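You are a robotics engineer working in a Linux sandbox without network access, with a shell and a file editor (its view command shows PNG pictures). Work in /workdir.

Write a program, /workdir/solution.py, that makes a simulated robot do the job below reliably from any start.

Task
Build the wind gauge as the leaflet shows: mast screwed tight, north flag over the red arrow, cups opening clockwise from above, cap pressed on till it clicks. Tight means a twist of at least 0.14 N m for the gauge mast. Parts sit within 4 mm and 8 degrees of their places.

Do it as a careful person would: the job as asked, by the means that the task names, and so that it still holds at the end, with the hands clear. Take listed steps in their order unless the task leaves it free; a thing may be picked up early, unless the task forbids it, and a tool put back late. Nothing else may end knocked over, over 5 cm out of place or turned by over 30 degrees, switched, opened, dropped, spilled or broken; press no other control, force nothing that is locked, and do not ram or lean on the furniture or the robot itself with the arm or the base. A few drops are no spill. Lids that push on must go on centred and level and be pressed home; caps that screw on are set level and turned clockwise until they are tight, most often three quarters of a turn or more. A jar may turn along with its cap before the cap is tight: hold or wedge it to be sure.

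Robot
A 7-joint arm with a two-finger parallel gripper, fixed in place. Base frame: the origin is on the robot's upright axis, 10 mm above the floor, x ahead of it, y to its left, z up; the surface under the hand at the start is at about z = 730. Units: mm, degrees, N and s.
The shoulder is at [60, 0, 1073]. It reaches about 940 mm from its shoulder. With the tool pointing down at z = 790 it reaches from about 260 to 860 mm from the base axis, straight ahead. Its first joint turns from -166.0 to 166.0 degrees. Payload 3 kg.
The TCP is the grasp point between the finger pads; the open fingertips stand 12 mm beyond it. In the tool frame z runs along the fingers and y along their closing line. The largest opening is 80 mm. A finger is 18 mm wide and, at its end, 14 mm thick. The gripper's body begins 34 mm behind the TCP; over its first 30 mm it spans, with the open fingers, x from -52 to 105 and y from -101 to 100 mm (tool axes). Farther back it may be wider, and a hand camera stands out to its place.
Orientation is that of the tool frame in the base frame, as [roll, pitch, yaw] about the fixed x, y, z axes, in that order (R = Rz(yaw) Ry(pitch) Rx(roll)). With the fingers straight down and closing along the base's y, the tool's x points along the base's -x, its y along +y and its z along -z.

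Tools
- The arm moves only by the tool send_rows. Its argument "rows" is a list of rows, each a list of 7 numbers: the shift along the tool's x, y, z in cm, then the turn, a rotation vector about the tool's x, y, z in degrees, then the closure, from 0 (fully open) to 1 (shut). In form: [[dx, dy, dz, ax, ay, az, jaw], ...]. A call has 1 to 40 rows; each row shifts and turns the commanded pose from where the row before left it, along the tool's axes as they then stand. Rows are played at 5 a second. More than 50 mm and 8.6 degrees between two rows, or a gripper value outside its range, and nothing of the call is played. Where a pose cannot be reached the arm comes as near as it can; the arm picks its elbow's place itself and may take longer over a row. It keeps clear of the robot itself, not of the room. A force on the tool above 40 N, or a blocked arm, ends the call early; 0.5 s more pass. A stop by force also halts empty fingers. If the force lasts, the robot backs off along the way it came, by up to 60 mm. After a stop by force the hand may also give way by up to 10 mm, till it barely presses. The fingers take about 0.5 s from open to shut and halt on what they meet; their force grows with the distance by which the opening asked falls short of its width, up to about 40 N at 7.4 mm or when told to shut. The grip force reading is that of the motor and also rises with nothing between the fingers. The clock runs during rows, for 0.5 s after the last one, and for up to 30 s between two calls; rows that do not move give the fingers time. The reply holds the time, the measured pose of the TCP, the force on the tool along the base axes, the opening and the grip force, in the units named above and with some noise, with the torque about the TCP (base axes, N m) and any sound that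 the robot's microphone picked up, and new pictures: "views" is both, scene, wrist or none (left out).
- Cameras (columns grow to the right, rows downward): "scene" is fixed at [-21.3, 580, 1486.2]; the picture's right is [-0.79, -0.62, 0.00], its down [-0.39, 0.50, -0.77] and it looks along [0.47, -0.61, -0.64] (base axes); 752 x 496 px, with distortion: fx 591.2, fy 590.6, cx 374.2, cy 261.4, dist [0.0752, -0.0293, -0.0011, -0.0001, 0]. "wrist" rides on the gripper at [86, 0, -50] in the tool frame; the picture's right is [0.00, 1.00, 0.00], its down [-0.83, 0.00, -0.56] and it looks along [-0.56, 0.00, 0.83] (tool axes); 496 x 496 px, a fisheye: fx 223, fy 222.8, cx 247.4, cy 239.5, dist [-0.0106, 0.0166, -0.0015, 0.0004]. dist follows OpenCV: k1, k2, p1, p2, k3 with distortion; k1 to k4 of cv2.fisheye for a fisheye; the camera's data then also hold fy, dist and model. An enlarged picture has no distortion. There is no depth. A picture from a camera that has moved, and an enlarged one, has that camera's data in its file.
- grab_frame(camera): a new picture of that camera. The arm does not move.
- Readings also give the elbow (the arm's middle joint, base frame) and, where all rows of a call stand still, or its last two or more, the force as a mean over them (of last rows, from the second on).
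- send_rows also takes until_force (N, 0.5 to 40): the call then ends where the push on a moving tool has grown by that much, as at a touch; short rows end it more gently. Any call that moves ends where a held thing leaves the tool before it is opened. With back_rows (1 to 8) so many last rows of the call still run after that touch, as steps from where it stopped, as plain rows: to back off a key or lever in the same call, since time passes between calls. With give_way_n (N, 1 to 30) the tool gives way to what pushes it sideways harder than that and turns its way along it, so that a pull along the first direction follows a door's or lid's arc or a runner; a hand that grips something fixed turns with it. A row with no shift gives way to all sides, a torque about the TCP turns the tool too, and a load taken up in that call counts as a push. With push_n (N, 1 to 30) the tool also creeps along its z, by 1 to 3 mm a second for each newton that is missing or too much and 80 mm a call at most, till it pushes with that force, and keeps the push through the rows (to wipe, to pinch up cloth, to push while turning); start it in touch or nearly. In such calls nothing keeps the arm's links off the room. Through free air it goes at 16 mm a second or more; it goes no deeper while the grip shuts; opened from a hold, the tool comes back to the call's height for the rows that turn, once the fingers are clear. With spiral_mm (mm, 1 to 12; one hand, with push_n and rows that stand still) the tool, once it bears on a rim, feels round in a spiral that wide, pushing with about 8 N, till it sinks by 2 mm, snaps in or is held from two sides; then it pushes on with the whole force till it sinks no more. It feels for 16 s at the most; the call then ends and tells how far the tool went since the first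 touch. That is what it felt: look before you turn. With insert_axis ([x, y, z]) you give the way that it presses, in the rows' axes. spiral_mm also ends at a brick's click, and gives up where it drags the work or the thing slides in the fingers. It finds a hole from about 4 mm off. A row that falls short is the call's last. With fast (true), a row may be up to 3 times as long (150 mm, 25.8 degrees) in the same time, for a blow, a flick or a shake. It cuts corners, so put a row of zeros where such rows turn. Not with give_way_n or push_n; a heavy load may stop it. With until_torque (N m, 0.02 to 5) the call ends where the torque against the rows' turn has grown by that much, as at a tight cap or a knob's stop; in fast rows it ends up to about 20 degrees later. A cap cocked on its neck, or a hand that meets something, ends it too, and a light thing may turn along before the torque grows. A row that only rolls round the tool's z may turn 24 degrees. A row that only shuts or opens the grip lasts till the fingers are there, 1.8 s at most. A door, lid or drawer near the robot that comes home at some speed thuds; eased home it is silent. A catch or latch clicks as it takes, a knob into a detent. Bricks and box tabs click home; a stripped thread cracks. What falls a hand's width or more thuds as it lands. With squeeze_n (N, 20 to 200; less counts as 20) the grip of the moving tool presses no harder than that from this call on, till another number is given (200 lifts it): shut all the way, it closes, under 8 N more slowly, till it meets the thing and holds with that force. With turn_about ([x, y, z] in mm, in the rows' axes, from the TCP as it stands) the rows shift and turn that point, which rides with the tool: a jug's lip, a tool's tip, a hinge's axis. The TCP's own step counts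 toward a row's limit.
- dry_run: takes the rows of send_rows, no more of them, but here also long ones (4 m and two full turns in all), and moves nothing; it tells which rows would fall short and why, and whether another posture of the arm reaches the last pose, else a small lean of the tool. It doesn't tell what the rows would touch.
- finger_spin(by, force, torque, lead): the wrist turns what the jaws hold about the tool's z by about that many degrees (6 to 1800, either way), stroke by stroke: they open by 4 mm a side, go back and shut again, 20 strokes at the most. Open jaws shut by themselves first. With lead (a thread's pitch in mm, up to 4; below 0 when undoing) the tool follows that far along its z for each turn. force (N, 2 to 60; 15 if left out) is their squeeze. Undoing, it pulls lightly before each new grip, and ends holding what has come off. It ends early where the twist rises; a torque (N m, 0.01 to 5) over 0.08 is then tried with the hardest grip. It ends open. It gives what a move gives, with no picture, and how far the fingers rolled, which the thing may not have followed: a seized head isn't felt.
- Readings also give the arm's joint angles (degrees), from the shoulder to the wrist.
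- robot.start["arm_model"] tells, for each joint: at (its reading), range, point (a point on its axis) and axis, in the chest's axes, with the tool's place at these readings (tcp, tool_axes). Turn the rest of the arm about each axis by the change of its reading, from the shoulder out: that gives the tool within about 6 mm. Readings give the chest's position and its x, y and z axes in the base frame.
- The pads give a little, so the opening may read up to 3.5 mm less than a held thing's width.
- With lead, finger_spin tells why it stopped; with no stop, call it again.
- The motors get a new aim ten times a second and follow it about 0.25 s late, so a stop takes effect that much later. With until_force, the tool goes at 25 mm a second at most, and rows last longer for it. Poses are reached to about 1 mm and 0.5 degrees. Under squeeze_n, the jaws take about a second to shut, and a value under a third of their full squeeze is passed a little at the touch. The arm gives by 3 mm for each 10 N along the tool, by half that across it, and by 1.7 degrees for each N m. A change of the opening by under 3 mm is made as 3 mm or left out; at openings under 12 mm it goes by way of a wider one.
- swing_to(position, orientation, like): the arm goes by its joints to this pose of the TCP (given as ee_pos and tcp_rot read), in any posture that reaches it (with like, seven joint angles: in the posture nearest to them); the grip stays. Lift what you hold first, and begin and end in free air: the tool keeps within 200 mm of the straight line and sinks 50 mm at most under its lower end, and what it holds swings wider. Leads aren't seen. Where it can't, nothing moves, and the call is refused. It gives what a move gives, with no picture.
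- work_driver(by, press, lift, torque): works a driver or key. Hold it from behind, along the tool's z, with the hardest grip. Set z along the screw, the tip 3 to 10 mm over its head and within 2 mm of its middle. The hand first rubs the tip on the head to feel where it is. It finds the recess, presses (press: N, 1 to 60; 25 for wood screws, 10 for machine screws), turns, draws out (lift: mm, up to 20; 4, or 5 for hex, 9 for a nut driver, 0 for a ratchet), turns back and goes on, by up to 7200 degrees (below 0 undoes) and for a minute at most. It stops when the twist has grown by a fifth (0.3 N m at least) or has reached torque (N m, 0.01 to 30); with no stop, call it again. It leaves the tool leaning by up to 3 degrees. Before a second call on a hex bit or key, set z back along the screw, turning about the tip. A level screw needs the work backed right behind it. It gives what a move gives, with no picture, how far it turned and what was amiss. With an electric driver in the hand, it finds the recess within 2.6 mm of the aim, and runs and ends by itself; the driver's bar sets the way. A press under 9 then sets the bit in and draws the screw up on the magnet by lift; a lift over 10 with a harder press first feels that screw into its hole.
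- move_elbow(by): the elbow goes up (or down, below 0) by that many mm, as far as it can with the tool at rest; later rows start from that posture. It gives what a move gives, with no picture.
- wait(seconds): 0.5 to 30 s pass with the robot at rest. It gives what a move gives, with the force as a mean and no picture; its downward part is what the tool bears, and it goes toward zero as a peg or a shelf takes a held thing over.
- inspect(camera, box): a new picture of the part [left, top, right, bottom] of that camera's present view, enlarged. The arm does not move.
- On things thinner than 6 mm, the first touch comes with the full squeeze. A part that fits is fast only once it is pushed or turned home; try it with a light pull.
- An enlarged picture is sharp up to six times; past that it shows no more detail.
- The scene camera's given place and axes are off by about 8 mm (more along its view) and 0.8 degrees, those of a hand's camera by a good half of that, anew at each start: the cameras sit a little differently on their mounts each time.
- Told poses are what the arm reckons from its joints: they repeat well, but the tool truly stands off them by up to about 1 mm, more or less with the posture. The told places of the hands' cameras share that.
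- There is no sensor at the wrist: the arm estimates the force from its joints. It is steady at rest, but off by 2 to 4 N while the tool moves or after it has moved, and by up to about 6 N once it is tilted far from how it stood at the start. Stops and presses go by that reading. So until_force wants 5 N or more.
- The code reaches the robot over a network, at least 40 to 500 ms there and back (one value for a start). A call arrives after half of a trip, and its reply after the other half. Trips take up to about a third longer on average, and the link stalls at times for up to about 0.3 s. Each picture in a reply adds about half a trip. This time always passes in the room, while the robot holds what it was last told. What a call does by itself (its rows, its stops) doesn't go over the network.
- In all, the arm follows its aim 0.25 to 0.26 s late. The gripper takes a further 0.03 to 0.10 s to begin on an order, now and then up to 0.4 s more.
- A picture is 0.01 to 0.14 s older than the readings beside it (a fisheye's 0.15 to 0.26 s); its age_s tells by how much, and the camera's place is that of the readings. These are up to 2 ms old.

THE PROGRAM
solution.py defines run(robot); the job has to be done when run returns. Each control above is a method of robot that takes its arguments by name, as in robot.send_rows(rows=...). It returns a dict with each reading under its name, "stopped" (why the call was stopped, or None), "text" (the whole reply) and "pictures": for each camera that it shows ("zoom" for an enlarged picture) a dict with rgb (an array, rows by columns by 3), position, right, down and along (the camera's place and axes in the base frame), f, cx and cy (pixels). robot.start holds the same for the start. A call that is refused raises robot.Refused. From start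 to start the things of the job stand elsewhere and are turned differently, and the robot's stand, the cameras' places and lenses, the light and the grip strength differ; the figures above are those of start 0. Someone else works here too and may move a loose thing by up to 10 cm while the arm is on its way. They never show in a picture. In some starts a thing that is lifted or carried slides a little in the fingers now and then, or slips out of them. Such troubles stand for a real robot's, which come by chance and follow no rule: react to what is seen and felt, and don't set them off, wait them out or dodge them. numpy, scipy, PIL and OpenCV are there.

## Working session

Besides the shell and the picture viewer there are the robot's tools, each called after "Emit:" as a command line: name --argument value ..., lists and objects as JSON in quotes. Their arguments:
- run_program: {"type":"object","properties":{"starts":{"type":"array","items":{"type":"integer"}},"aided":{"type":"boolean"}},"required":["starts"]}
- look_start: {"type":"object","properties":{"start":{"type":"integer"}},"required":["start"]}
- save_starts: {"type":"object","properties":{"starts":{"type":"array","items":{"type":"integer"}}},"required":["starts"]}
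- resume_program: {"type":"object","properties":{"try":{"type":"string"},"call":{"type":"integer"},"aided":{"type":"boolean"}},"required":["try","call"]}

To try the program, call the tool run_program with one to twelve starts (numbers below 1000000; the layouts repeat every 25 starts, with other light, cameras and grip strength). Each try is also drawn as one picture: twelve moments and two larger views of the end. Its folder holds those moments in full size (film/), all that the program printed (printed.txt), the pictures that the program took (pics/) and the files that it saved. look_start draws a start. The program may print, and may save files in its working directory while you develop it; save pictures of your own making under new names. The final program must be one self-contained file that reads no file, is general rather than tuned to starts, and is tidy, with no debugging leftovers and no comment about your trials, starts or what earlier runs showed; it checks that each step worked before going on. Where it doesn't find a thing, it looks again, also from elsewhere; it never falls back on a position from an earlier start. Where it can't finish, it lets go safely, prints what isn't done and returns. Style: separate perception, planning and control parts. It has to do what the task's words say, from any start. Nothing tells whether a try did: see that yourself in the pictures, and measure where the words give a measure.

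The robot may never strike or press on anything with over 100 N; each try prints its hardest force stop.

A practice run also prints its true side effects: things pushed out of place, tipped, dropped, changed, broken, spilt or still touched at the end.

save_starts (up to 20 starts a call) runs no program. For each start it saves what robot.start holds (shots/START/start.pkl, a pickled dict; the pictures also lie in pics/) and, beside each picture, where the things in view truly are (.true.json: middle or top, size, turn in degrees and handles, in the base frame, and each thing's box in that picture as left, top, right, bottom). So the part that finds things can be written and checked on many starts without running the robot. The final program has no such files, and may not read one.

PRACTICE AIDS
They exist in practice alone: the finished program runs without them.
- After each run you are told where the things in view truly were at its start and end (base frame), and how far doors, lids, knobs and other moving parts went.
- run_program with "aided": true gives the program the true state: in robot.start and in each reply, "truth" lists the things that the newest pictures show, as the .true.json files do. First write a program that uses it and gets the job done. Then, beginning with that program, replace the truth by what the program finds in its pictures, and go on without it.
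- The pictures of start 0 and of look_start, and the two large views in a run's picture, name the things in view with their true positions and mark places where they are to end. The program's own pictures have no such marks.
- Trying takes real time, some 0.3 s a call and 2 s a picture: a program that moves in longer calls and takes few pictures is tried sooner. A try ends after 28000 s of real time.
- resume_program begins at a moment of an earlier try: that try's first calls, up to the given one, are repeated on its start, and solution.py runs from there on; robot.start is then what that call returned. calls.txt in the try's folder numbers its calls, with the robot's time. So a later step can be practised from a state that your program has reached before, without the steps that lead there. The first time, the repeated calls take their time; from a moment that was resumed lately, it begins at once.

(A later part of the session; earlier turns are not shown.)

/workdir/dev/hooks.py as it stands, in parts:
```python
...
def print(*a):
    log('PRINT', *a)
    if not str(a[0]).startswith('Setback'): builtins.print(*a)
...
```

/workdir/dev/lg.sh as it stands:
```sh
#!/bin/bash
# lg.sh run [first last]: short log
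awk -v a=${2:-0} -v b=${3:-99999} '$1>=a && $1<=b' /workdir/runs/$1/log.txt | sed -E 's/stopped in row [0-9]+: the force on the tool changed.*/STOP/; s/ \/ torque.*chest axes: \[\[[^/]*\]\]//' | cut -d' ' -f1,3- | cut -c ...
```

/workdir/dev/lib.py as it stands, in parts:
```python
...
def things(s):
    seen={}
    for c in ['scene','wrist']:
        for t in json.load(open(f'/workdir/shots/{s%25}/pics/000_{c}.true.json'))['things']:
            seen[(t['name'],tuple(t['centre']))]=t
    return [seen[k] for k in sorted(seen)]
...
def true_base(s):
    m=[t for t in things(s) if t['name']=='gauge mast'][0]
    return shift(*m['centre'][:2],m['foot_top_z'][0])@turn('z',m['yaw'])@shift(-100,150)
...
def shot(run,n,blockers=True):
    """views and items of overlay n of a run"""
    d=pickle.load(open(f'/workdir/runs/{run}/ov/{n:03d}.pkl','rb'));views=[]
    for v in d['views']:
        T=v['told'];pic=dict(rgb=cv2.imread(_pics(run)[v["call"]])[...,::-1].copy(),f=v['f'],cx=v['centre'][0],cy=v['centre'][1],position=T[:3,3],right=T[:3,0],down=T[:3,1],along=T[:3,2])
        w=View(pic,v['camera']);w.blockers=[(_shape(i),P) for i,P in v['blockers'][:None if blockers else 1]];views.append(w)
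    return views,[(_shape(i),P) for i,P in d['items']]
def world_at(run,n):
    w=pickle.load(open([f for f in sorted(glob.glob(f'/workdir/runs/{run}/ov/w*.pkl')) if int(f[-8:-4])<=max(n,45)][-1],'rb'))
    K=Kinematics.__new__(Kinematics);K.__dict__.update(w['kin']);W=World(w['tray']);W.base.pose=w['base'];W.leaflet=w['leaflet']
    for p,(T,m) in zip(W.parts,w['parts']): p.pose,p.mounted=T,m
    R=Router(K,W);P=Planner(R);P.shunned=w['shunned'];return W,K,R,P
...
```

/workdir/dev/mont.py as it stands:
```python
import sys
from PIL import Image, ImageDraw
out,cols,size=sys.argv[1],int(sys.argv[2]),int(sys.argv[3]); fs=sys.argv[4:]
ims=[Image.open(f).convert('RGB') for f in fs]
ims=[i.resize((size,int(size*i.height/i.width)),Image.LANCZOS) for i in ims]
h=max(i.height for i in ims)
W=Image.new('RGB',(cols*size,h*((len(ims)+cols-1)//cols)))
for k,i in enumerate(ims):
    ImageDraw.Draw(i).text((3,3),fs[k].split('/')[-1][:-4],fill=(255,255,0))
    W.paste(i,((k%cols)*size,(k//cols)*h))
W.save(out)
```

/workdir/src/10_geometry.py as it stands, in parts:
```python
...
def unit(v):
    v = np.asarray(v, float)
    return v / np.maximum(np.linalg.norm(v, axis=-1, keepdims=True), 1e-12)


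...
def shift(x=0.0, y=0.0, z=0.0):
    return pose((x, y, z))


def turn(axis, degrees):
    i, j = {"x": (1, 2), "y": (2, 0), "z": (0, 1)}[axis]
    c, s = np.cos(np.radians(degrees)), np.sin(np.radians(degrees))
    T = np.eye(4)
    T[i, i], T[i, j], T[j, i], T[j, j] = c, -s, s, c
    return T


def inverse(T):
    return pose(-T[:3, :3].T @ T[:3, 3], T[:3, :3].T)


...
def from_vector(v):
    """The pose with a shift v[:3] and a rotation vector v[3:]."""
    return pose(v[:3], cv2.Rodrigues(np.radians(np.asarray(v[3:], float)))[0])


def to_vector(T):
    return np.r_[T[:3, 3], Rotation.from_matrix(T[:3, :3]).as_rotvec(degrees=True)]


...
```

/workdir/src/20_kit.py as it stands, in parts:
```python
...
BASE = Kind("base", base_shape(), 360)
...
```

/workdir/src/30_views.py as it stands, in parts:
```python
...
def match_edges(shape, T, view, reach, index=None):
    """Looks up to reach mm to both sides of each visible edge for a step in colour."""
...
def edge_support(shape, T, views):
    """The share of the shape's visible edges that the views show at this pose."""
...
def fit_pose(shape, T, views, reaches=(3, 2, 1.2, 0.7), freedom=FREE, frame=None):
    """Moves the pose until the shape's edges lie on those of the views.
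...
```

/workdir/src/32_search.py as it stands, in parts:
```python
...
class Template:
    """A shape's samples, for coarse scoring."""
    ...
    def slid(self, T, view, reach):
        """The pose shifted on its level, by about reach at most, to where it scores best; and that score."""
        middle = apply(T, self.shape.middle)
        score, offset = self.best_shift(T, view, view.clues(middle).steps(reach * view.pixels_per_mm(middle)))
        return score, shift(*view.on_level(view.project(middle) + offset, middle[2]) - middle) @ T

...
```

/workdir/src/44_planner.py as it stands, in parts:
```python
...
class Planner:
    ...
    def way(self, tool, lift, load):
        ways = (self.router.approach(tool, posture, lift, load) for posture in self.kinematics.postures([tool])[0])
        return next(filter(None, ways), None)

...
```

```bash
cd /workdir && for s in 6 21; do echo "=== $s"; dev/lg.sh 019_start$s | grep -E "PRINT|SOUND|PLAN|MOUNTED|FINAL|spin" | cut -c1-140 | head -50; done
```

```text
=== 6
49 PLAN east flag -> park h0 c2.4 +0>+0 tcp[0 9.3 28.4]
75 PLAN south flag -> park h0 c4.5 +25>+25 tcp[-0 11.6 23.2]
100 PLAN compass cross -> base h0 c1.1 +0>+0 tcp[0 0 12.4]
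142 MOUNTED compass cross True [0.6 0.5 0.2]
148 PLAN gauge mast -> base h0 c1.2 +0>+0 tcp[0 -0 147.4]
197 spin 0.17 : 540.0 / strokes: 4 [-0.2 -0.2 -1.3]
199 spin 0.17 : 540.0 / strokes: 4 [-0.1 0 -2.1]
201 spin 0.17 : 540.0 / strokes: 4 [-4.5 -3.6 -3.8]
203 spin 0.16 : 240.0 / strokes: 4 [-3.7 -0.6 -4.1]
205 spin 0.16 : 240.0 / strokes: 6 [-7.2 -3.7 -5.6]
207 spin 0.15 : 120.0 / strokes: 3 [0.1 -4.8 -7]
209 spin 0.15 : 91.0 / strokes: 3 / stopped: the twist at the wrist rose to the torque asked for [-7.7 -3.9 -8.4]
211 spin 0.14 : 70.0 / strokes: 3 / stopped: the twist at the wrist rose to the torque asked for [-7.9 -5.1 -6.7]
242 MOUNTED gauge mast False [224.6 -42.3 97]
299 PRINT Setback: the gauge mast is nowhere to be seen.
326 PLAN three-armed rotor -> park h1 c1.5 +0>+0 tcp[-14 24.2 12.8]
401 PRINT Setback: the gauge mast is nowhere to be seen.
443 PRINT Setback: the gauge mast is nowhere to be seen.
485 PRINT Setback: the gauge mast is nowhere to be seen.
527 PRINT Setback: the gauge mast is nowhere to be seen.
569 PRINT Setback: the gauge mast is nowhere to be seen.
611 PRINT Setback: the gauge mast is nowhere to be seen.
653 PRINT Setback: the gauge mast is nowhere to be seen.
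695 PRINT Setback: the gauge mast is nowhere to be seen.
695 PRINT Not done: gauge mast, north flag, west flag, east flag, south flag, brass bearing, vane boom, vane pointer, vane tail, spacer slee
=== 21
271 PLAN north flag -> park R c4.7 +0>+0 tcp[0.7 6.1 7.6]
277 PRINT Setback: the fingers met something above the north flag.
284 PLAN north flag -> park R c4.9 +9>+9 tcp[0.6 8.2 7.7]
290 PRINT Setback: the fingers met something above the north flag.
297 PLAN north flag -> park R c5.4 +29>+29 tcp[0.6 9.5 8.5]
303 PRINT Setback: the fingers met something above the north flag.
310 PLAN north flag -> park R c6.7 +0>+0 tcp[0.7 6 7.6]
316 PRINT Setback: the fingers met something above the north flag.
323 PLAN east flag -> holder h2 c2.6 -20>+51 tcp[-0 9.3 1.8]
340 PRINT Setback: the east flag can't be brought to its place in this grip.
354 PLAN east flag -> park h0 c1.9 +0>+0 tcp[0 7.7 16.6]
378 PLAN compass cross -> base h1 c1.1 +0>+0 tcp[-0 0 12.1]
426 MOUNTED compass cross True [0.6 0.7 0.4]
432 PLAN gauge mast -> base h5 c1.3 -5>-5 tcp[0.1 0.3 147.4]
504 spin 0.17 : 540.0 / strokes: 4 [0.9 1 -2.5]
506 spin 0.17 : 540.0 / strokes: 4 [1.1 0.4 -4.4]
508 spin 0.17 : 540.0 / strokes: 4 [7 -3.9 -4.9]
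510 spin 0.16 : 240.0 / strokes: 3 [-3.8 -5.6 -4.2]
512 spin 0.16 : 240.0 / strokes: 5 [-2.7 0.1 -5.3]
514 spin 0.15 : 120.0 / strokes: 2 [-4.6 -2.5 -5.7]
516 spin 0.15 : 120.0 / strokes: 2 [-9 -3.9 -6.5]
518 spin 0.14 : 120.0 / strokes: 2 [-9.9 -3.7 -6.7]
520 spin 0.14 : 120.0 / strokes: 2 [-8.4 -3.8 -7.3]
522 spin 0.14 : 120.0 / strokes: 2 [-9.7 -3.7 -7.5]
524 PRINT Setback: the mast doesn't get tight.
543 spin 0.17 : 540.0 / strokes: 4 [-0.8 0.6 1.4]
545 spin 0.17 : 540.0 / strokes: 6 [1 -3.3 1]
547 spin 0.17 : 540.0 / strokes: 5 [-0.8 -1.9 1]
549 spin 0.16 : 240.0 / strokes: 4 [-6.7 -6.6 1.7]
551 spin 0.16 : 240.0 / strokes: 2 [-7.5 1.1 1]
553 spin 0.15 : 120.0 / strokes: 2 [0.9 -2.8 -0]
555 spin 0.15 : 120.0 / strokes: 2 [-0.1 -1.7 -0.6]
557 spin 0.14 : 64.0 / strokes: 2 / stopped: the twist at the wrist rose to the torque asked for [0 -1.6 -1.2]
559 spin 0.14 : 59.0 / strokes: 3 / stopped: the twist at the wrist rose to the torque asked for [-1.1 -1.7 -1.7]
591 MOUNTED gauge mast True [0.5 0 0.9]
597 PLAN south flag -> park h0 c7.8 +0>+0 tcp[0 7 11.8]
622 PLAN south flag -> compass cross h0 c5.4 -20>+79 tcp[0 10.1 17.3]
665 PLAN south flag -> holder h1 c0.8 -5>-6 tcp[0.3 -0 33]
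678 PRINT Setback: the south flag is no longer where it lay.
691 PLAN south flag -> holder h1 c1.7 -25>-24 tcp[1.3 0 32.7]
784 PRINT Setback: the south flag doesn't find its way in.
800 PLAN south flag -> holder h1 c0.8 +0>+0 tcp[-0 -0 33]
869 PLAN south flag -> park h2 c8.4 +0>+0 tcp[0 6.3 -3.6]
894 PLAN south flag -> compass cross h0 c5.5 -20>+79 tcp[-0 10.3 17.2]
938 PLAN south flag -> holder h1 c1.8 -25>-25 tcp[1.3 -0 32.7]
964 PRINT Setback: the holder is not where it was.
977 PLAN south flag -> holder h1 c1.8 -25>-24 tcp[1.2 -0 32.7]
1001 PRINT Setback: the holder is not where it was.
1013 PLAN south flag -> holder h1 c1.7 -25>-24 tcp[1.3 -0 32.7]
1038 PRINT Setback: the holder is not where it was.
```

```bash
cd /workdir && for s in 4 12 18 19 22 15 16; do echo "=== $s"; dev/lg.sh 019_start$s | grep -E "PRINT|SOUND|REFUSED" | cut -c1-120 | head -14; done; cat dev/lib.py | head -80
```

```text
=== 4
208 PRINT Setback: the mast doesn't get tight.
245 PRINT Setback: the gauge mast has not come up with the hand.
393 PRINT Setback: the jaws missed the south flag.
411 PRINT Setback: the jaws missed the south flag.
1309 REFUSED swing_to it found no way there; nothing moved [23.9 -5 -4.9 136.3 117.3 -1.1 -136.6]
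1324 SOUND ['heard: thud, thud']
1488 SOUND ['heard: snap']
1603 PRINT The wind gauge is built.
=== 12
242 PRINT Setback: the mast doesn't get tight.
300 PRINT Setback: the mast doesn't get tight.
340 PRINT Setback: the mast doesn't get tight.
399 PRINT Setback: the mast doesn't get tight.
458 PRINT Setback: the mast doesn't get tight.
516 PRINT Setback: the mast doesn't get tight.
556 PRINT Setback: the mast doesn't get tight.
1670 PRINT Setback: the wind cup doesn't find its way in.
1745 PRINT Setback: the arm has no way to a pose.
1800 SOUND ['heard: snap']
1913 PRINT The wind gauge is built.
=== 18
656 PRINT Setback: the vane boom is no longer where it lay.
847 PRINT Setback: the spacer sleeve is no longer where it lay.
1181 SOUND ['heard: snap']
1296 PRINT The wind gauge is built.
=== 19
134 PRINT Setback: the east flag has not come up with the hand.
417 PRINT Setback: the south flag doesn't find its way in.
791 PRINT Setback: the vane boom sticks on its way down.
794 REFUSED swing_to it found no way there; nothing moved [159.3 45.7 -59.2 134.7 -19.2 -8.6 78.2]
795 REFUSED swing_to it found no way there; nothing moved [159.3 45.7 -59.2 134.7 -19.2 -8.6 78.2]
796 REFUSED swing_to it found no way there; nothing moved [159.3 45.7 -59.2 134.7 -19.2 -8.6 78.2]
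797 REFUSED swing_to it found no way there; nothing moved [159.3 45.7 -59.2 134.7 -19.2 -8.6 78.2]
798 REFUSED swing_to it found no way there; nothing moved [159.3 45.7 -59.2 134.7 -19.2 -8.6 78.2]
798 REFUSED swing_to it found no way there; nothing moved [150.2 40.9 -46.1 117 -28.8 29.7 108.3]
799 REFUSED swing_to it found no way there; nothing moved [150.2 40.9 -46.1 117 -28.8 29.7 108.3]
800 REFUSED swing_to it found no way there; nothing moved [150.2 40.9 -46.1 117 -28.8 29.7 108.3]
801 REFUSED swing_to it found no way there; nothing moved [150.2 40.9 -46.1 117 -28.8 29.7 108.3]
802 REFUSED swing_to it found no way there; nothing moved [150.2 40.9 -46.1 117 -28.8 29.7 108.3]
802 REFUSED swing_to it found no way there; nothing moved [159.4 45.5 -59.4 134.7 -19.5 -8.4 78.3]
=== 22
542 PRINT Setback: the brass bearing has not come up with the hand.
778 PRINT Setback: the hand met something on its way out.
796 PRINT Setback: the spacer sleeve has not come up with the hand.
1167 SOUND ['heard: snap']
1591 PRINT The wind gauge is built.
=== 15
737 PRINT Setback: the vane boom is no longer where it lay.
1163 REFUSED swing_to it found no way there; nothing moved [32.6 54 6.1 43.1 28.4 123.3 -171.2]
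1248 SOUND ['heard: snap']
1434 PRINT Setback: the brass bearing is nowhere to be seen.
1478 PRINT Setback: the brass bearing is nowhere to be seen.
1532 PRINT Setback: the jaws missed the brass bearing.
1554 PRINT Setback: the hand has no way to take the brass bearing.
1600 PRINT Setback: the hand has no way to take the brass bearing.
1667 PRINT Setback: the brass bearing is no longer where it lay.
1678 PRINT Setback: the hand has no way to take the brass bearing.
1688 PRINT Setback: the hand has no way to take the brass bearing.
1713 PRINT Setback: the hand has no way to take the brass bearing.
1764 PRINT Setback: the brass bearing is no longer where it lay.
1774 PRINT Setback: the hand has no way to take the brass bearing.
=== 16
1128 SOUND ['heard: snap']
1323 PRINT Setback: the vane tail is nowhere to be seen.
1365 PRINT Setback: the vane tail is nowhere to be seen.
1408 PRINT Setback: the vane tail is nowhere to be seen.
1452 PRINT Setback: the vane tail is nowhere to be seen.
1495 PRINT Setback: the vane tail is nowhere to be seen.
1537 PRINT Setback: the vane tail is nowhere to be seen.
1579 PRINT Setback: the vane tail is nowhere to be seen.
1623 PRINT Setback: the vane tail is nowhere to be seen.
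1667 PRINT Setback: the vane tail is nowhere to be seen.
1710 PRINT Setback: the vane tail is nowhere to be seen.
1752 PRINT Setback: the vane tail is nowhere to be seen.
1795 PRINT Setback: the vane tail is nowhere to be seen.
1795 PRINT Not done: vane tail.
import os;os.environ["OPENBLAS_NUM_THREADS"]="1"
import sys,glob,pickle,time,json,os
for f in sorted(glob.glob('/workdir/src/*.py')): exec(compile(open(f).read(),f,'exec'))
np.set_printoptions(suppress=True,precision=2,linewidth=160)
def data(s):
    return pickle.load(open(sorted(glob.glob(f'/workdir/runs/*_start{s}/data.pkl'))[-1],'rb'))
SETS=[0,2,3,7,8,11,13,14,17,20,23,24]
def things(s):
    seen={}
    for c in ['scene','wrist']:
        for t in json.load(open(f'/workdir/shots/{s%25}/pics/000_{c}.true.json'))['things']:
            seen[(t['name'],tuple(t['centre']))]=t
    return [seen[k] for k in sorted(seen)]
def draw(view,items,scale=1,text=None):
    im=cv2.resize(view.rgb,None,fx=scale,fy=scale,interpolation=cv2.INTER_CUBIC).copy()
    for shape,T in items:
        i=visible_edges(shape,T,view)
        for p in (view.project(apply(T,shape.edge[i]))+.5)*scale-.5: cv2.circle(im,tuple((p*8).round().astype(int).tolist()),5,(0,255,255),-1,cv2.LINE_AA,3)
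    if text: cv2.putText(im,text,(3,22),0,.75,(0,0,0),4);cv2.putText(im,text,(3,22),0,.75,(255,255,0),2)
    return im
def mont(ims,cols,S,out='/workdir/pics/a.png'):
    H=int(S*max(i.shape[0]/max(i.shape[:2]) for i in ims))+1
    W=np.zeros((H*((len(ims)+cols-1)//cols),S*cols,3),'u1')
    for i,im in enumerate(ims):
        f=S/max(im.shape[:2]);im=cv2.resize(im,None,fx=f,fy=f,interpolation=cv2.INTER_AREA)[:H,:S]
        W[i//cols*H:i//cols*H+im.shape[0],i%cols*S:i%cols*S+im.shape[1]]=im
    cv2.imwrite(out,W[...,::-1])
def calibrated(s):
    d=data(s);f=f'/tmp/cal{s}.pkl'
    if not os.path.exists(f):
        vs=[View(d[k],camera_pose(d[k])) for k in d if k.startswith('cal')]
        E,B=calibrate(vs,d['B']@from_vector([3,-2,2,0,0,1]));pickle.dump((E,B),open(f,'wb'))
        print(s,to_vector(E),to_vector(inverse(d['B'])@B),np.array([edge_support(BASE.shape,B,[v]) for v in vs]))
    E,B=pickle.load(open(f,'rb'))
    return d,{k:View(z,camera_pose(z)@E) for k,z in d.items() if isinstance(z,dict) and 'rgb' in z},B
cv2.setNumThreads(1)
def kind_of(n): return [k for k in KINDS if k.name==n][0]
def err(kind,T,T0):
    M=shift(*kind.shape.middle) if kind.period==360 else shift(z=kind.shape.middle[2])
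    return min((gap(T@S@M,T0@M) for S in kind.twins(2)),key=lambda g:g[1])
def scene_view(c):
    u,v=np.meshgrid(np.arange(752.),np.arange(496.));f=c['f']
    px=lens_pixels(c,np.c_[(u.ravel()-c['cx']),(v.ravel()-c['cy']),u.ravel()*0+f]).reshape(496,752,2)
    return View(dict(c,rgb=sample(c['rgb'],px)),camera_pose(c))
def start(s): return pickle.load(open(f'/workdir/shots/{s%25}/start.pkl','rb'))
def true_base(s):
    m=[t for t in things(s) if t['name']=='gauge mast'][0]
    return shift(*m['centre'][:2],m['foot_top_z'][0])@turn('z',m['yaw'])@shift(-100,150)
def world_of(s):
    truth=pickle.load(open('/workdir/dev/truth.pkl','rb'))
    d,V,B=calibrated(s);K=Kinematics(d['start']);W=World(B);left=list(truth[s]);W.leaflet=B@shift(0,200,-9)
    for p in W.parts:
        i=[e[0] for e in left].index(p.kind.name);p.pose=left.pop(i)[1]
        if p.kind.period==180 and p.pose[2,1]<-.5: p.pose=p.pose@turn('z',180)
    R=Router(K,W);return W,K,R,Planner(R)
def _shape(i):
    if isinstance(i,tuple): return hand_outline(i[1])
    if isinstance(i,int): return FITTINGS[i][0]
    return [k for k in KINDS+[BASE,LEAFLET,HOLDER] if k.name==i][0].shape
def shot(run,n,blockers=True):
    """views and items of overlay n of a run"""
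    d=pickle.load(open(f'/workdir/runs/{run}/ov/{n:03d}.pkl','rb'));views=[]
    for v in d['views']:
        T=v['told'];pic=dict(rgb=cv2.imread(_pics(run)[v["call"]])[...,::-1].copy(),f=v['f'],cx=v['centre'][0],cy=v['centre'][1],position=T[:3,3],right=T[:3,0],down=T[:3,1],along=T[:3,2])
        w=View(pic,v['camera']);w.blockers=[(_shape(i),P) for i,P in v['blockers'][:None if blockers else 1]];views.append(w)
    return views,[(_shape(i),P) for i,P in d['items']]
def world_at(run,n):
    w=pickle.load(open([f for f in sorted(glob.glob(f'/workdir/runs/{run}/ov/w*.pkl')) if int(f[-8:-4])<=max(n,45)][-1],'rb'))
    K=Kinematics.__new__(Kinematics);K.__dict__.update(w['kin']);W=World(w['tray']);W.base.pose=w['base'];W.leaflet=w['leaflet']
    for p,(T,m) in zip(W.parts,w['parts']): p.pose,p.mounted=T,m
    R=Router(K,W);P=Planner(R);P.shunned=w['shunned'];return W,K,R,P
@functools.lru_cache(None)
def _pics(run):
    calls=[int(l.split()[0]) for l in open(f'/workdir/runs/{run}/io.txt') if l.split()[1]=='inspect']
    files=sorted(glob.glob(f'/workdir/runs/{run}/pics/*_zoom.png'),key=lambda f:int(os.path.basename(f).split('_')[0]))
    return dict(zip(calls[::-1],files[::-1]))
```

```bash
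cd /workdir && dev/lg.sh 019_start21 0 380 | cut -c1-130 | head -110
```

```text
19 #1 base [-0.4 1.7 12.3 0.8 -0.6 1.2]
22 #2 leaflet
37 stock compass cross 0.68 [250 702 745 0 -0 18]
37 stock vane boom 0.57 [149 552 746 0 -0 128]
37 stock three-armed rotor 0.56 [368 546 753 -166 -57 -3]
37 stock gauge mast 0.54 [893 181 752 1 -8 -3]
37 stock vane tail 0.53 [640 -23 758 4 -10 -143]
37 stock vane pointer 0.53 [169 937 754 -34 -38 -76]
37 stock wind cup 0.75 [686 -30 750 -88 33 -38]
37 stock wind cup 0.59 [611 88 745 77 -55 -55]
37 stock wind cup 0.57 [653 292 757 -71 -36 24]
37 stock north flag 0.52 [705 236 774 54 -131 -71]
37 stock east flag 0.55 [896 220 760 0 -6 150]
37 stock south flag 0.48 [467 65 752 98 26 22]
37 stock west flag 0.62 [547 15 750 94 -39 -33]
37 stock spacer sleeve 0.64 [772 407 747 0 0 2]
37 stock mast cap 0.53 [234 486 741 0 0 3]
37 stock brass bearing 0.74 [595 -194 755 76 57 57]
37 #3 stock
43 #4 examine vane boom 0.91
49 #5 examine three-armed rotor 0.83
55 #6 examine gauge mast 0.19
58 stock gauge mast 0.59 [904 210 745 3 -1 -7]
58 stock east flag 0.45 [970 31 754 -5 -2 36]
58 #7 stock
64 #8 examine gauge mast 0.21
79 stock compass cross 0.68 [250 701 745 0 -0 18]
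79 stock vane boom 0.60 [153 553 743 -0 -0 128]
79 stock three-armed rotor 0.56 [368 547 753 -166 -57 -3]
79 stock gauge mast 0.54 [893 180 752 1 -8 -3]
79 stock vane tail 0.53 [636 -25 764 6 -11 -144]
79 stock vane pointer 0.53 [169 938 750 -35 -39 -76]
79 stock wind cup 0.79 [686 -30 751 -89 33 -39]
79 stock wind cup 0.60 [610 88 742 77 -55 -55]
79 stock wind cup 0.56 [657 295 758 -71 -41 29]
79 stock north flag 0.53 [705 235 774 53 -132 -70]
79 stock east flag 0.55 [897 220 757 1 -5 149]
79 stock south flag 0.47 [467 66 752 98 26 22]
79 stock west flag 0.62 [547 14 750 94 -39 -33]
79 stock spacer sleeve 0.73 [771 407 747 1 1 2]
79 stock mast cap 0.58 [886 191 752 15 -115 -124]
79 stock brass bearing 0.75 [595 -193 755 76 57 57]
79 #9 stock
85 #10 examine gauge mast 0.19
100 stock compass cross 0.59 [254 697 750 -0 0 18]
100 stock vane boom 0.56 [155 553 746 -4 -9 127]
100 stock three-armed rotor 0.57 [366 545 759 -171 -58 -0]
100 stock gauge mast 0.72 [402 225 743 -0 1 -52]
100 stock vane tail 0.57 [778 211 756 -12 -54 137]
100 stock vane pointer 0.55 [354 897 745 19 -42 -48]
100 stock wind cup 0.65 [687 -34 741 -85 35 -35]
100 stock wind cup 0.55 [611 84 739 -56 -76 87]
100 stock wind cup 0.53 [450 858 786 -40 -119 38]
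100 stock north flag 0.47 [718 243 746 53 -104 -87]
100 stock east flag 0.40 [1045 90 744 107 4 -66]
100 stock south flag 0.55 [469 67 753 98 26 22]
100 stock west flag 0.62 [546 15 751 94 -40 -33]
100 stock spacer sleeve 0.57 [377 979 766 89 -11 -11]
100 stock mast cap 0.54 [880 189 754 90 6 6]
100 stock brass bearing 0.69 [925 -41 755 12 121 121]
100 #11 stock
106 #12 examine gauge mast 0.76
112 #13 examine vane tail 0.41
115 stock vane tail 0.68 [755 218 758 -0 -1 128]
115 stock north flag 0.85 [710 241 754 52 -105 -89]
115 #14 stock
121 #15 examine vane tail 0.48
127 #16 examine vane pointer 0.23
130 stock vane pointer 0.69 [279 807 758 -2 1 -53]
130 stock wind cup 0.32 [408 918 756 2 -1 -21]
130 stock spacer sleeve 0.57 [437 791 757 10 -123 -123]
130 #17 stock
136 #18 examine vane pointer 0.25
151 stock compass cross 0.68 [250 702 745 0 -0 18]
151 stock vane boom 0.58 [153 553 742 -0 -0 128]
151 stock three-armed rotor 0.56 [368 547 753 -166 -57 -4]
151 stock gauge mast 0.63 [736 378 745 1 1 1]
151 stock vane tail 0.47 [313 760 762 22 7 -51]
151 stock vane pointer 0.54 [170 934 759 -32 -37 -76]
151 stock wind cup 0.66 [687 -32 740 -79 34 -35]
151 stock wind cup 0.62 [611 83 746 77 -55 -55]
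151 stock wind cup 0.57 [656 294 756 -71 -39 27]
151 stock north flag 0.55 [710 237 757 76 -97 -102]
151 stock east flag 0.53 [899 221 754 1 -5 149]
151 stock south flag 0.47 [467 66 751 98 26 22]
151 stock west flag 0.64 [547 15 750 94 -39 -33]
151 stock spacer sleeve 0.59 [404 881 753 91 20 19]
151 stock mast cap 0.56 [888 169 757 13 -121 -121]
151 stock brass bearing 0.70 [604 -198 755 61 -81 -81]
151 #19 stock
157 #20 examine vane pointer 0.22
172 stock compass cross 0.59 [254 697 750 -0 0 18]
172 stock vane boom 0.56 [155 553 747 -5 -11 127]
172 stock three-armed rotor 0.57 [366 544 759 -171 -58 -0]
172 stock gauge mast 0.66 [403 224 744 0 0 -46]
172 stock vane tail 0.59 [274 287 749 0 -1 128]
172 stock vane pointer 0.58 [777 218 755 44 -11 -28]
172 stock wind cup 0.64 [688 -34 739 -85 35 -35]
172 stock wind cup 0.54 [613 84 744 77 -56 -56]
172 stock wind cup 0.54 [658 293 752 -73 -39 29]
172 stock north flag 0.47 [711 234 746 51 -106 -89]
172 stock east flag 0.48 [528 456 756 45 104 96]
172 stock south flag 0.55 [469 67 752 98 26 22]
172 stock west flag 0.62 [547 15 750 94 -40 -33]
172 stock spacer sleeve 0.59 [362 924 768 15 120 120]
172 stock mast cap 0.55 [878 188 751 90 7 7]
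172 stock brass bearing 0.70 [925 -41 755 12 121 121]
172 #21 stock
178 #22 examine vane pointer 0.31
184 #23 examine wind cup 0.62
```

```bash
cd /workdir && ls runs/019_start21 | head; python3 dev/mont.py pics/a.png 3 520 runs/019_start21/ov/001_0.jpg runs/019_start21/ov/003_*.jpg; python3 -c "
exec(open('dev/lib.py').read())
for t in things(21): print(t['name'],t['centre'],t.get('yaw'))
print(to_vector(true_base(21)))
W=world_at('019_start21',280)[0];print(to_vector(W.tray))
"
```

```text
calls.txt
film
film.png
io.txt
log.txt
ov
pics
printed.txt
solution.py
brass bearing [342.0, 294.0, 750.0] -166.0
compass cross [252.0, 700.0, 752.0] 109.0
east flag [538.0, 467.0, 755.0] 130.0
gauge mast [404.0, 224.0, 827.0] -52.0
mast cap [239.0, 486.0, 755.0] 93.0
north flag [699.0, 246.0, 751.0] 53.0
south flag [479.0, 54.0, 751.0] 30.0
spacer sleeve [294.0, 427.0, 774.0] -140.0
three-armed rotor [380.0, 556.0, 754.0] -52.0
vane boom [154.0, 548.0, 754.0] -52.0
vane pointer [561.0, 35.0, 774.0] -52.0
vane tail [491.0, 123.0, 777.0] -52.0
west flag [539.0, 3.0, 751.0] -44.0
wind cup [587.0, 78.0, 756.0] -71.0
wind cup [637.0, 315.0, 759.0] 40.0
wind cup [706.0, -11.0, 747.0] -43.0
[460.64 395.15 745.     0.     0.   -52.  ]
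[459.88 396.38 744.51   0.     0.   -52.66]
```

View /workdir/pics/a.png

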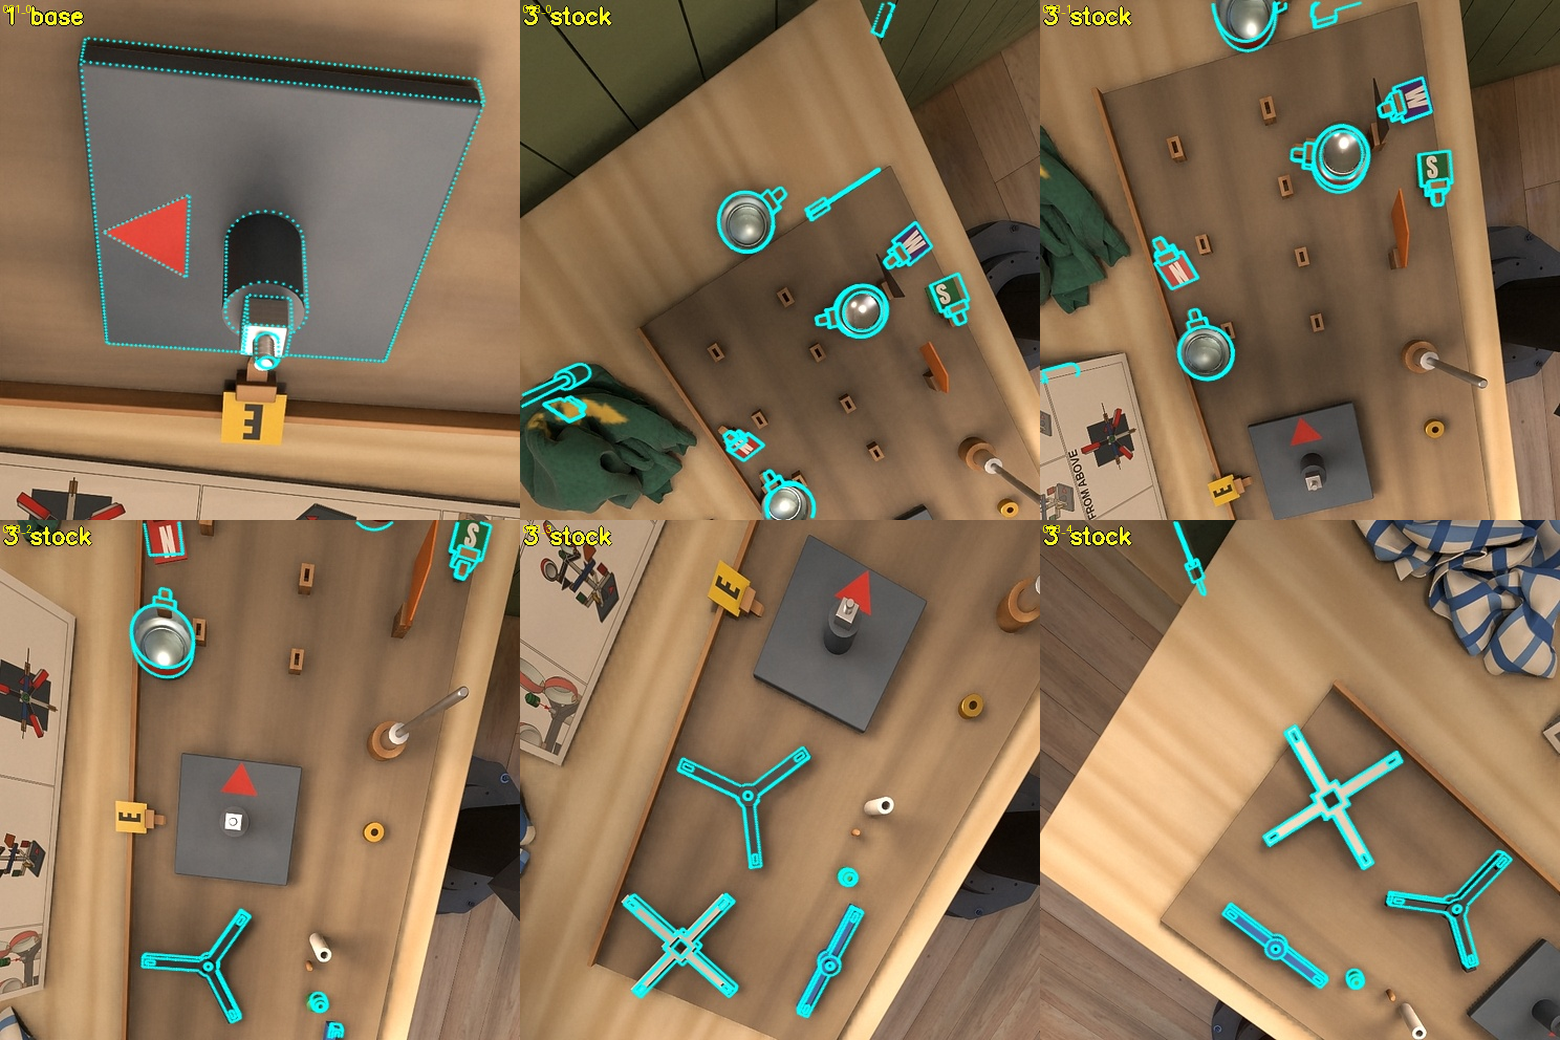

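```bash
cd /workdir && for s in 4 5 6 9 10 12 15 16 18 19 21 22; do grep -h "# *[0-9]* base" runs/019_start$s/log.txt | cut -d' ' -f3- | tr '\n' ' '; python3 - <<EOF
exec(open('dev/lib.py').read())
views,items=shot('019_start$s',1)
B=items[0][1]
print($s,np.array([edge_support(BASE.shape,B,[v]) for v in views]), to_vector(inverse(true_base($s))@B))
EOF
done; cat dev/surveytest.py
```

```text
#1 base [-1 5.4 -10.1 -0 -0.3 0.1] 4 [0.81 0.82 0.61 0.61 0.71] [ 0.3  -1.22 -0.    0.    0.    0.17]
#1 base [0.3 4.4 0.2 -0.1 -0.1 0.1] 5 [0.81 0.7  0.62 0.58 0.76] [-1.65 -0.14 -0.07  0.    0.    0.6 ]
#1 base [1.6 -2.1 -1.4 0.4 -0.2 0.7] 6 [0.83 0.69 0.7  0.66 0.75] [-0.55 -0.32 -0.73  0.    0.    0.38]
#1 base [4.1 1.6 -1.1 -0.1 -0.4 0.5] 9 [0.63 0.51 0.58 0.57 0.5 ] [-0.66  0.31  0.41  0.    0.   -0.06]
#1 base [18 14.1 4.2 2.9 -4.6 4.5] #2 base [-1.2 -5.3 2.3 2.2 0.1 0.3] #3 base [6.1 -1.9 10.9 0 0.3 0.4] 10 [0.41 0.26 0.06 0.02 0.15] [  7.88 -13.42   7.22   0.     0.    -7.67]
#1 base [10.3 -2.6 5.6 0.3 0.3 -0.1] 12 [0.78 0.7  0.65 0.64 0.74] [-1.13 -1.06  0.01  0.    0.    0.42]
#1 base [2.1 -0.7 0 0 0.5 -0.2] 15 [0.84 0.75 0.64 0.67 0.73] [-0.61  0.15  0.35  0.    0.    0.47]
#1 base [4.9 2.8 2.2 0.1 -0.1 0.3] 16 [0.8  0.7  0.64 0.65 0.69] [ 0.22 -0.72 -0.62  0.    0.   -0.09]
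#1 base [-0 0.7 1.8 0.3 -0.1 0.2] 18 [0.86 0.75 0.69 0.62 0.79] [-0.8  -0.06 -0.18  0.    0.    0.12]
#1 base [0.7 -0.9 6.3 0.3 -0.1 0.1] 19 [0.78 0.75 0.64 0.6  0.66] [-1.1  -1.81 -0.81  0.    0.    0.01]
#1 base [-0.4 1.7 12.3 0.8 -0.6 1.2] 21 [0.5  0.53 0.51 0.51 0.22] [-1.43  0.16 -0.49  0.    0.   -0.66]
#1 base [4 1.5 3.2 0 -0.2 -0.2] 22 [0.79 0.67 0.63 0.71 0.78] [-1.12 -1.01 -0.14  0.    0.    0.34]
exec(open('/workdir/dev/lib.py').read())
from multiprocessing import Pool
def log(*a):
    if os.environ.get("V") and a[0]=="stock" and len(a)==4 and os.environ["V"] in a[1]: print(a[1],a[2],None if a[3] is None else to_vector(a[3]).round())
show_all=log
def f(run):
    s=int(run.split('start')[1]);W,K,R,P=world_at(run,0)
    n=[int(l.split('#')[1].split()[0]) for l in open(f'runs/{run}/log.txt') if '#' in l and 'stock' in l][0]
    V,_=shot(run,n);S=Scout.__new__(Scout);S.world=W;S.mistaken=[]
    for v in V:
        v.blockers=[b for b in v.blockers if not any(b[0] is k.shape for k in KINDS+[LEAFLET])]
    for p in W.parts:p.pose=None
    t=time.time();S._take_stock(W.parts,V,apply(W.tray, grid_of_spots(580,225)))
    bad=[]
    for p in W.parts:
        d=min(np.linalg.norm(p.middle-t_['centre']) for t_ in things(s)+[dict(name=p.kind.name,centre=(0,0,0))] if t_['name']==p.kind.name) if p.pose is not None else -1
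        if not 0<=d<8 and not (p.kind is ROTOR and 0<d<35): bad.append((p.kind.name,round(d)))
    print(run,bad,'%.0fs'%(time.time()-t),flush=True)
Pool(2).map(f,sys.argv[1:],1)
```

```bash
cd /workdir && nproc && cat > src/34_calibrate.py <<'EOF'


def base_alone(view, guess):
    """The best (edge support, pose) for the base in one view, whose camera may be well off its told place."""
    template, sight = Template(BASE.shape), unit(view.eye - guess[:3, 3])
    poses = [template.slid(shift(*sight * nearer) @ guess @ turn("z", yaw), view, 45)[1]
             for nearer in range(-30, 31, 10) for yaw in (-3, 0, 3)]
    poses = [fit_pose(BASE.shape, T, [view], (6, 4, 2.5, 1.5, 1), (12, 12, 12, 1, 1, 3)) for T in poses]
    return max(((edge_support(BASE.shape, T, [view]), T) for T in poses), key=lambda fit: fit[0])


def calibrate(views, base):
    """From views of the base: the error of the wrist camera's told mount and the base's pose; None if the views disagree.

    The views' cameras are set right on the way.
    """
    def unpack(x):
        return from_vector(x[:6]), base @ from_vector(np.r_[x[6:9], 0, 0, x[9]])

    def misses(x):
        error, T = unpack(x)
        for view in views:
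            view.camera = view.told @ error
        return np.concatenate([m.misses(T) * np.sqrt(m.weights) for m in matches] + [x[:3] / 6, x[3:6] / 0.5])

    alone = [base_alone(view, base) for view in views]
    matches = [match_edges(BASE.shape, T, view, 1.0) for (score, T), view in zip(alone, views) if score > 0.4]
    x = np.zeros(10)
    for reach in (2.0, 1.2, 1.0, 1.0):
        x = least_squares(misses, x, loss="soft_l1", f_scale=0.7).x
        misses(x)
        matches = [match_edges(BASE.shape, unpack(x)[1], view, reach) for view in views]
    agreeing = sum(edge_support(BASE.shape, unpack(x)[1], [view]) > max(0.4, 0.88 * score) for (score, _), view in zip(alone, views))
    log("calibrate", np.array([[score, edge_support(BASE.shape, unpack(x)[1], [view])] for (score, _), view in zip(alone, views)]).T * 100)  # dev
    return unpack(x) if agreeing >= max(3, len(views) - 1) else None
EOF
cat > dev/caltest.py <<'EOF'
exec(open('/workdir/dev/lib.py').read())
from multiprocessing import Pool
L=[]
def log(*a): L.append(a[1].round().astype(int).tolist())
def f(s):
    rng=np.random.default_rng(s);out=[]
    for k in range(3):
        views,items=shot(f'019_start{s}',1)
        X=from_vector(rng.normal(0,(4,4,5,.4,.4,.4))*(k>0))
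        for v in views: v.told=v.told@X; v.camera=v.told
        t=time.time();r=calibrate(views,true_base(s)@from_vector(np.r_[rng.normal(0,9,3),0,0,rng.normal(0,2)]))
        out.append(f'{s} {L[-1]} '+(str(to_vector(X@r[0]).round(1))+str(to_vector(inverse(true_base(s))@r[1]).round(1)) if r else 'None')+' %.0fs'%(time.time()-t))
    print('\n'.join(out),flush=True)
Pool(2).map(f,[4,5,6,9,10,12,15,16,18,19,21,22],1)
EOF
python3 dev/caltest.py
```

```text
2
5 [[82, 71, 70, 71, 79], [81, 70, 62, 58, 76]] [ 0.3  4.4  0.2 -0.1 -0.1  0.1][-1.6 -0.1 -0.1  0.   0.   0.6] 2s
5 [[82, 71, 70, 70, 79], [81, 70, 62, 58, 76]] [ 0.3  4.4  0.2 -0.1 -0.1  0.1][-1.6 -0.1 -0.1  0.   0.   0.6] 2s
5 [[82, 71, 70, 71, 79], [81, 70, 62, 58, 76]] [ 0.3  4.4  0.2 -0.1 -0.1  0.1][-1.6 -0.1 -0.1  0.   0.   0.6] 2s
4 [[81, 84, 75, 72, 74], [81, 81, 62, 61, 72]] None 2s
4 [[81, 84, 75, 72, 74], [81, 81, 62, 61, 72]] None 2s
4 [[81, 84, 75, 72, 75], [81, 81, 61, 61, 72]] None 2s
6 [[84, 77, 73, 75, 82], [83, 69, 70, 66, 75]] [ 1.6 -2.1 -1.4  0.4 -0.2  0.7][-0.6 -0.3 -0.7  0.   0.   0.4] 2s
6 [[85, 83, 73, 74, 82], [82, 69, 70, 66, 75]] [ 1.7 -2.1 -1.3  0.4 -0.2  0.6][-0.5 -0.3 -0.7  0.   0.   0.4] 2s
6 [[85, 77, 72, 74, 82], [83, 69, 70, 66, 75]] [ 1.6 -2.1 -1.4  0.4 -0.2  0.7][-0.6 -0.3 -0.7  0.   0.   0.4] 2s
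9 [[82, 74, 66, 72, 78], [63, 51, 58, 57, 51]] None 2s
9 [[82, 74, 66, 72, 78], [63, 51, 58, 57, 50]] None 2s
9 [[81, 74, 66, 71, 78], [63, 51, 58, 57, 50]] None 2s
12 [[82, 76, 66, 74, 79], [78, 70, 65, 64, 74]] [10.4 -2.7  5.7  0.3  0.3 -0.1][-1.1 -1.1  0.   0.   0.   0.5] 2s
12 [[82, 73, 66, 74, 79], [78, 70, 65, 64, 74]] [10.3 -2.6  5.6  0.3  0.3 -0.1][-1.1 -1.1  0.   0.   0.   0.4] 2s
12 [[82, 78, 65, 74, 79], [78, 70, 65, 64, 74]] [10.4 -2.7  5.7  0.3  0.3 -0.1][-1.1 -1.1  0.   0.   0.   0.5] 2s
10 [[85, 71, 70, 72, 76], [76, 49, 53, 58, 53]] None 2s
10 [[85, 71, 70, 71, 74], [78, 50, 53, 58, 53]] None 2s
10 [[85, 71, 70, 72, 76], [80, 51, 53, 59, 52]] None 2s
15 [[85, 76, 70, 74, 79], [84, 75, 64, 67, 73]] [ 2.1 -0.7  0.1  0.   0.5 -0.2][-0.6  0.1  0.3  0.   0.   0.5] 2s
15 [[85, 74, 70, 74, 78], [84, 75, 64, 67, 73]] [ 2.1 -0.7  0.   0.   0.5 -0.2][-0.6  0.1  0.4  0.   0.   0.5] 2s
15 [[86, 76, 70, 74, 78], [84, 75, 64, 67, 73]] [ 2.1 -0.7  0.1  0.   0.5 -0.2][-0.6  0.1  0.3  0.   0.   0.5] 2s
16 [[85, 75, 72, 70, 80], [80, 71, 64, 64, 69]] [ 4.9  2.8  2.2  0.1 -0.1  0.3][ 0.2 -0.7 -0.6  0.   0.  -0.1] 2s
16 [[85, 75, 72, 70, 80], [80, 71, 65, 64, 69]] [ 4.9  2.8  2.2  0.1 -0.1  0.3][ 0.2 -0.7 -0.6  0.   0.  -0.1] 2s
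16 [[85, 80, 72, 71, 80], [80, 70, 65, 65, 69]] None 2s
18 [[87, 79, 73, 72, 83], [86, 75, 68, 62, 80]] [ 0.   0.7  1.9  0.2 -0.1  0.2][-0.8 -0.1 -0.2  0.   0.   0.1] 2s
18 [[87, 74, 73, 72, 83], [86, 75, 68, 62, 79]] [-0.   0.7  1.8  0.3 -0.1  0.2][-0.8 -0.1 -0.2  0.   0.   0.1] 2s
18 [[87, 78, 73, 72, 83], [86, 75, 68, 62, 80]] [ 0.   0.7  1.9  0.2 -0.1  0.2][-0.8 -0.1 -0.2  0.   0.   0.1] 2s
19 [[83, 83, 76, 70, 71], [78, 76, 64, 60, 66]] None 2s
19 [[82, 83, 75, 70, 69], [78, 76, 64, 60, 66]] None 2s
19 [[83, 83, 76, 70, 69], [78, 76, 64, 60, 66]] None 2s
21 [[82, 79, 71, 69, 74], [53, 60, 50, 53, 20]] None 2s
21 [[73, 76, 71, 67, 74], [54, 56, 50, 53, 20]] None 2s
21 [[74, 76, 71, 67, 74], [54, 55, 50, 53, 21]] None 2s
22 [[84, 74, 77, 78, 81], [79, 67, 62, 71, 78]] [ 4.   1.5  3.2  0.  -0.2 -0.2][-1.1 -1.  -0.1  0.   0.   0.3] 2s
22 [[84, 74, 77, 78, 81], [79, 67, 62, 71, 78]] [ 4.   1.5  3.2  0.  -0.2 -0.2][-1.1 -1.  -0.1  0.   0.   0.3] 2s
22 [[84, 74, 77, 78, 81], [79, 67, 62, 71, 78]] [ 4.   1.5  3.2  0.  -0.2 -0.2][-1.1 -1.  -0.1  0.   0.   0.3] 2s
```

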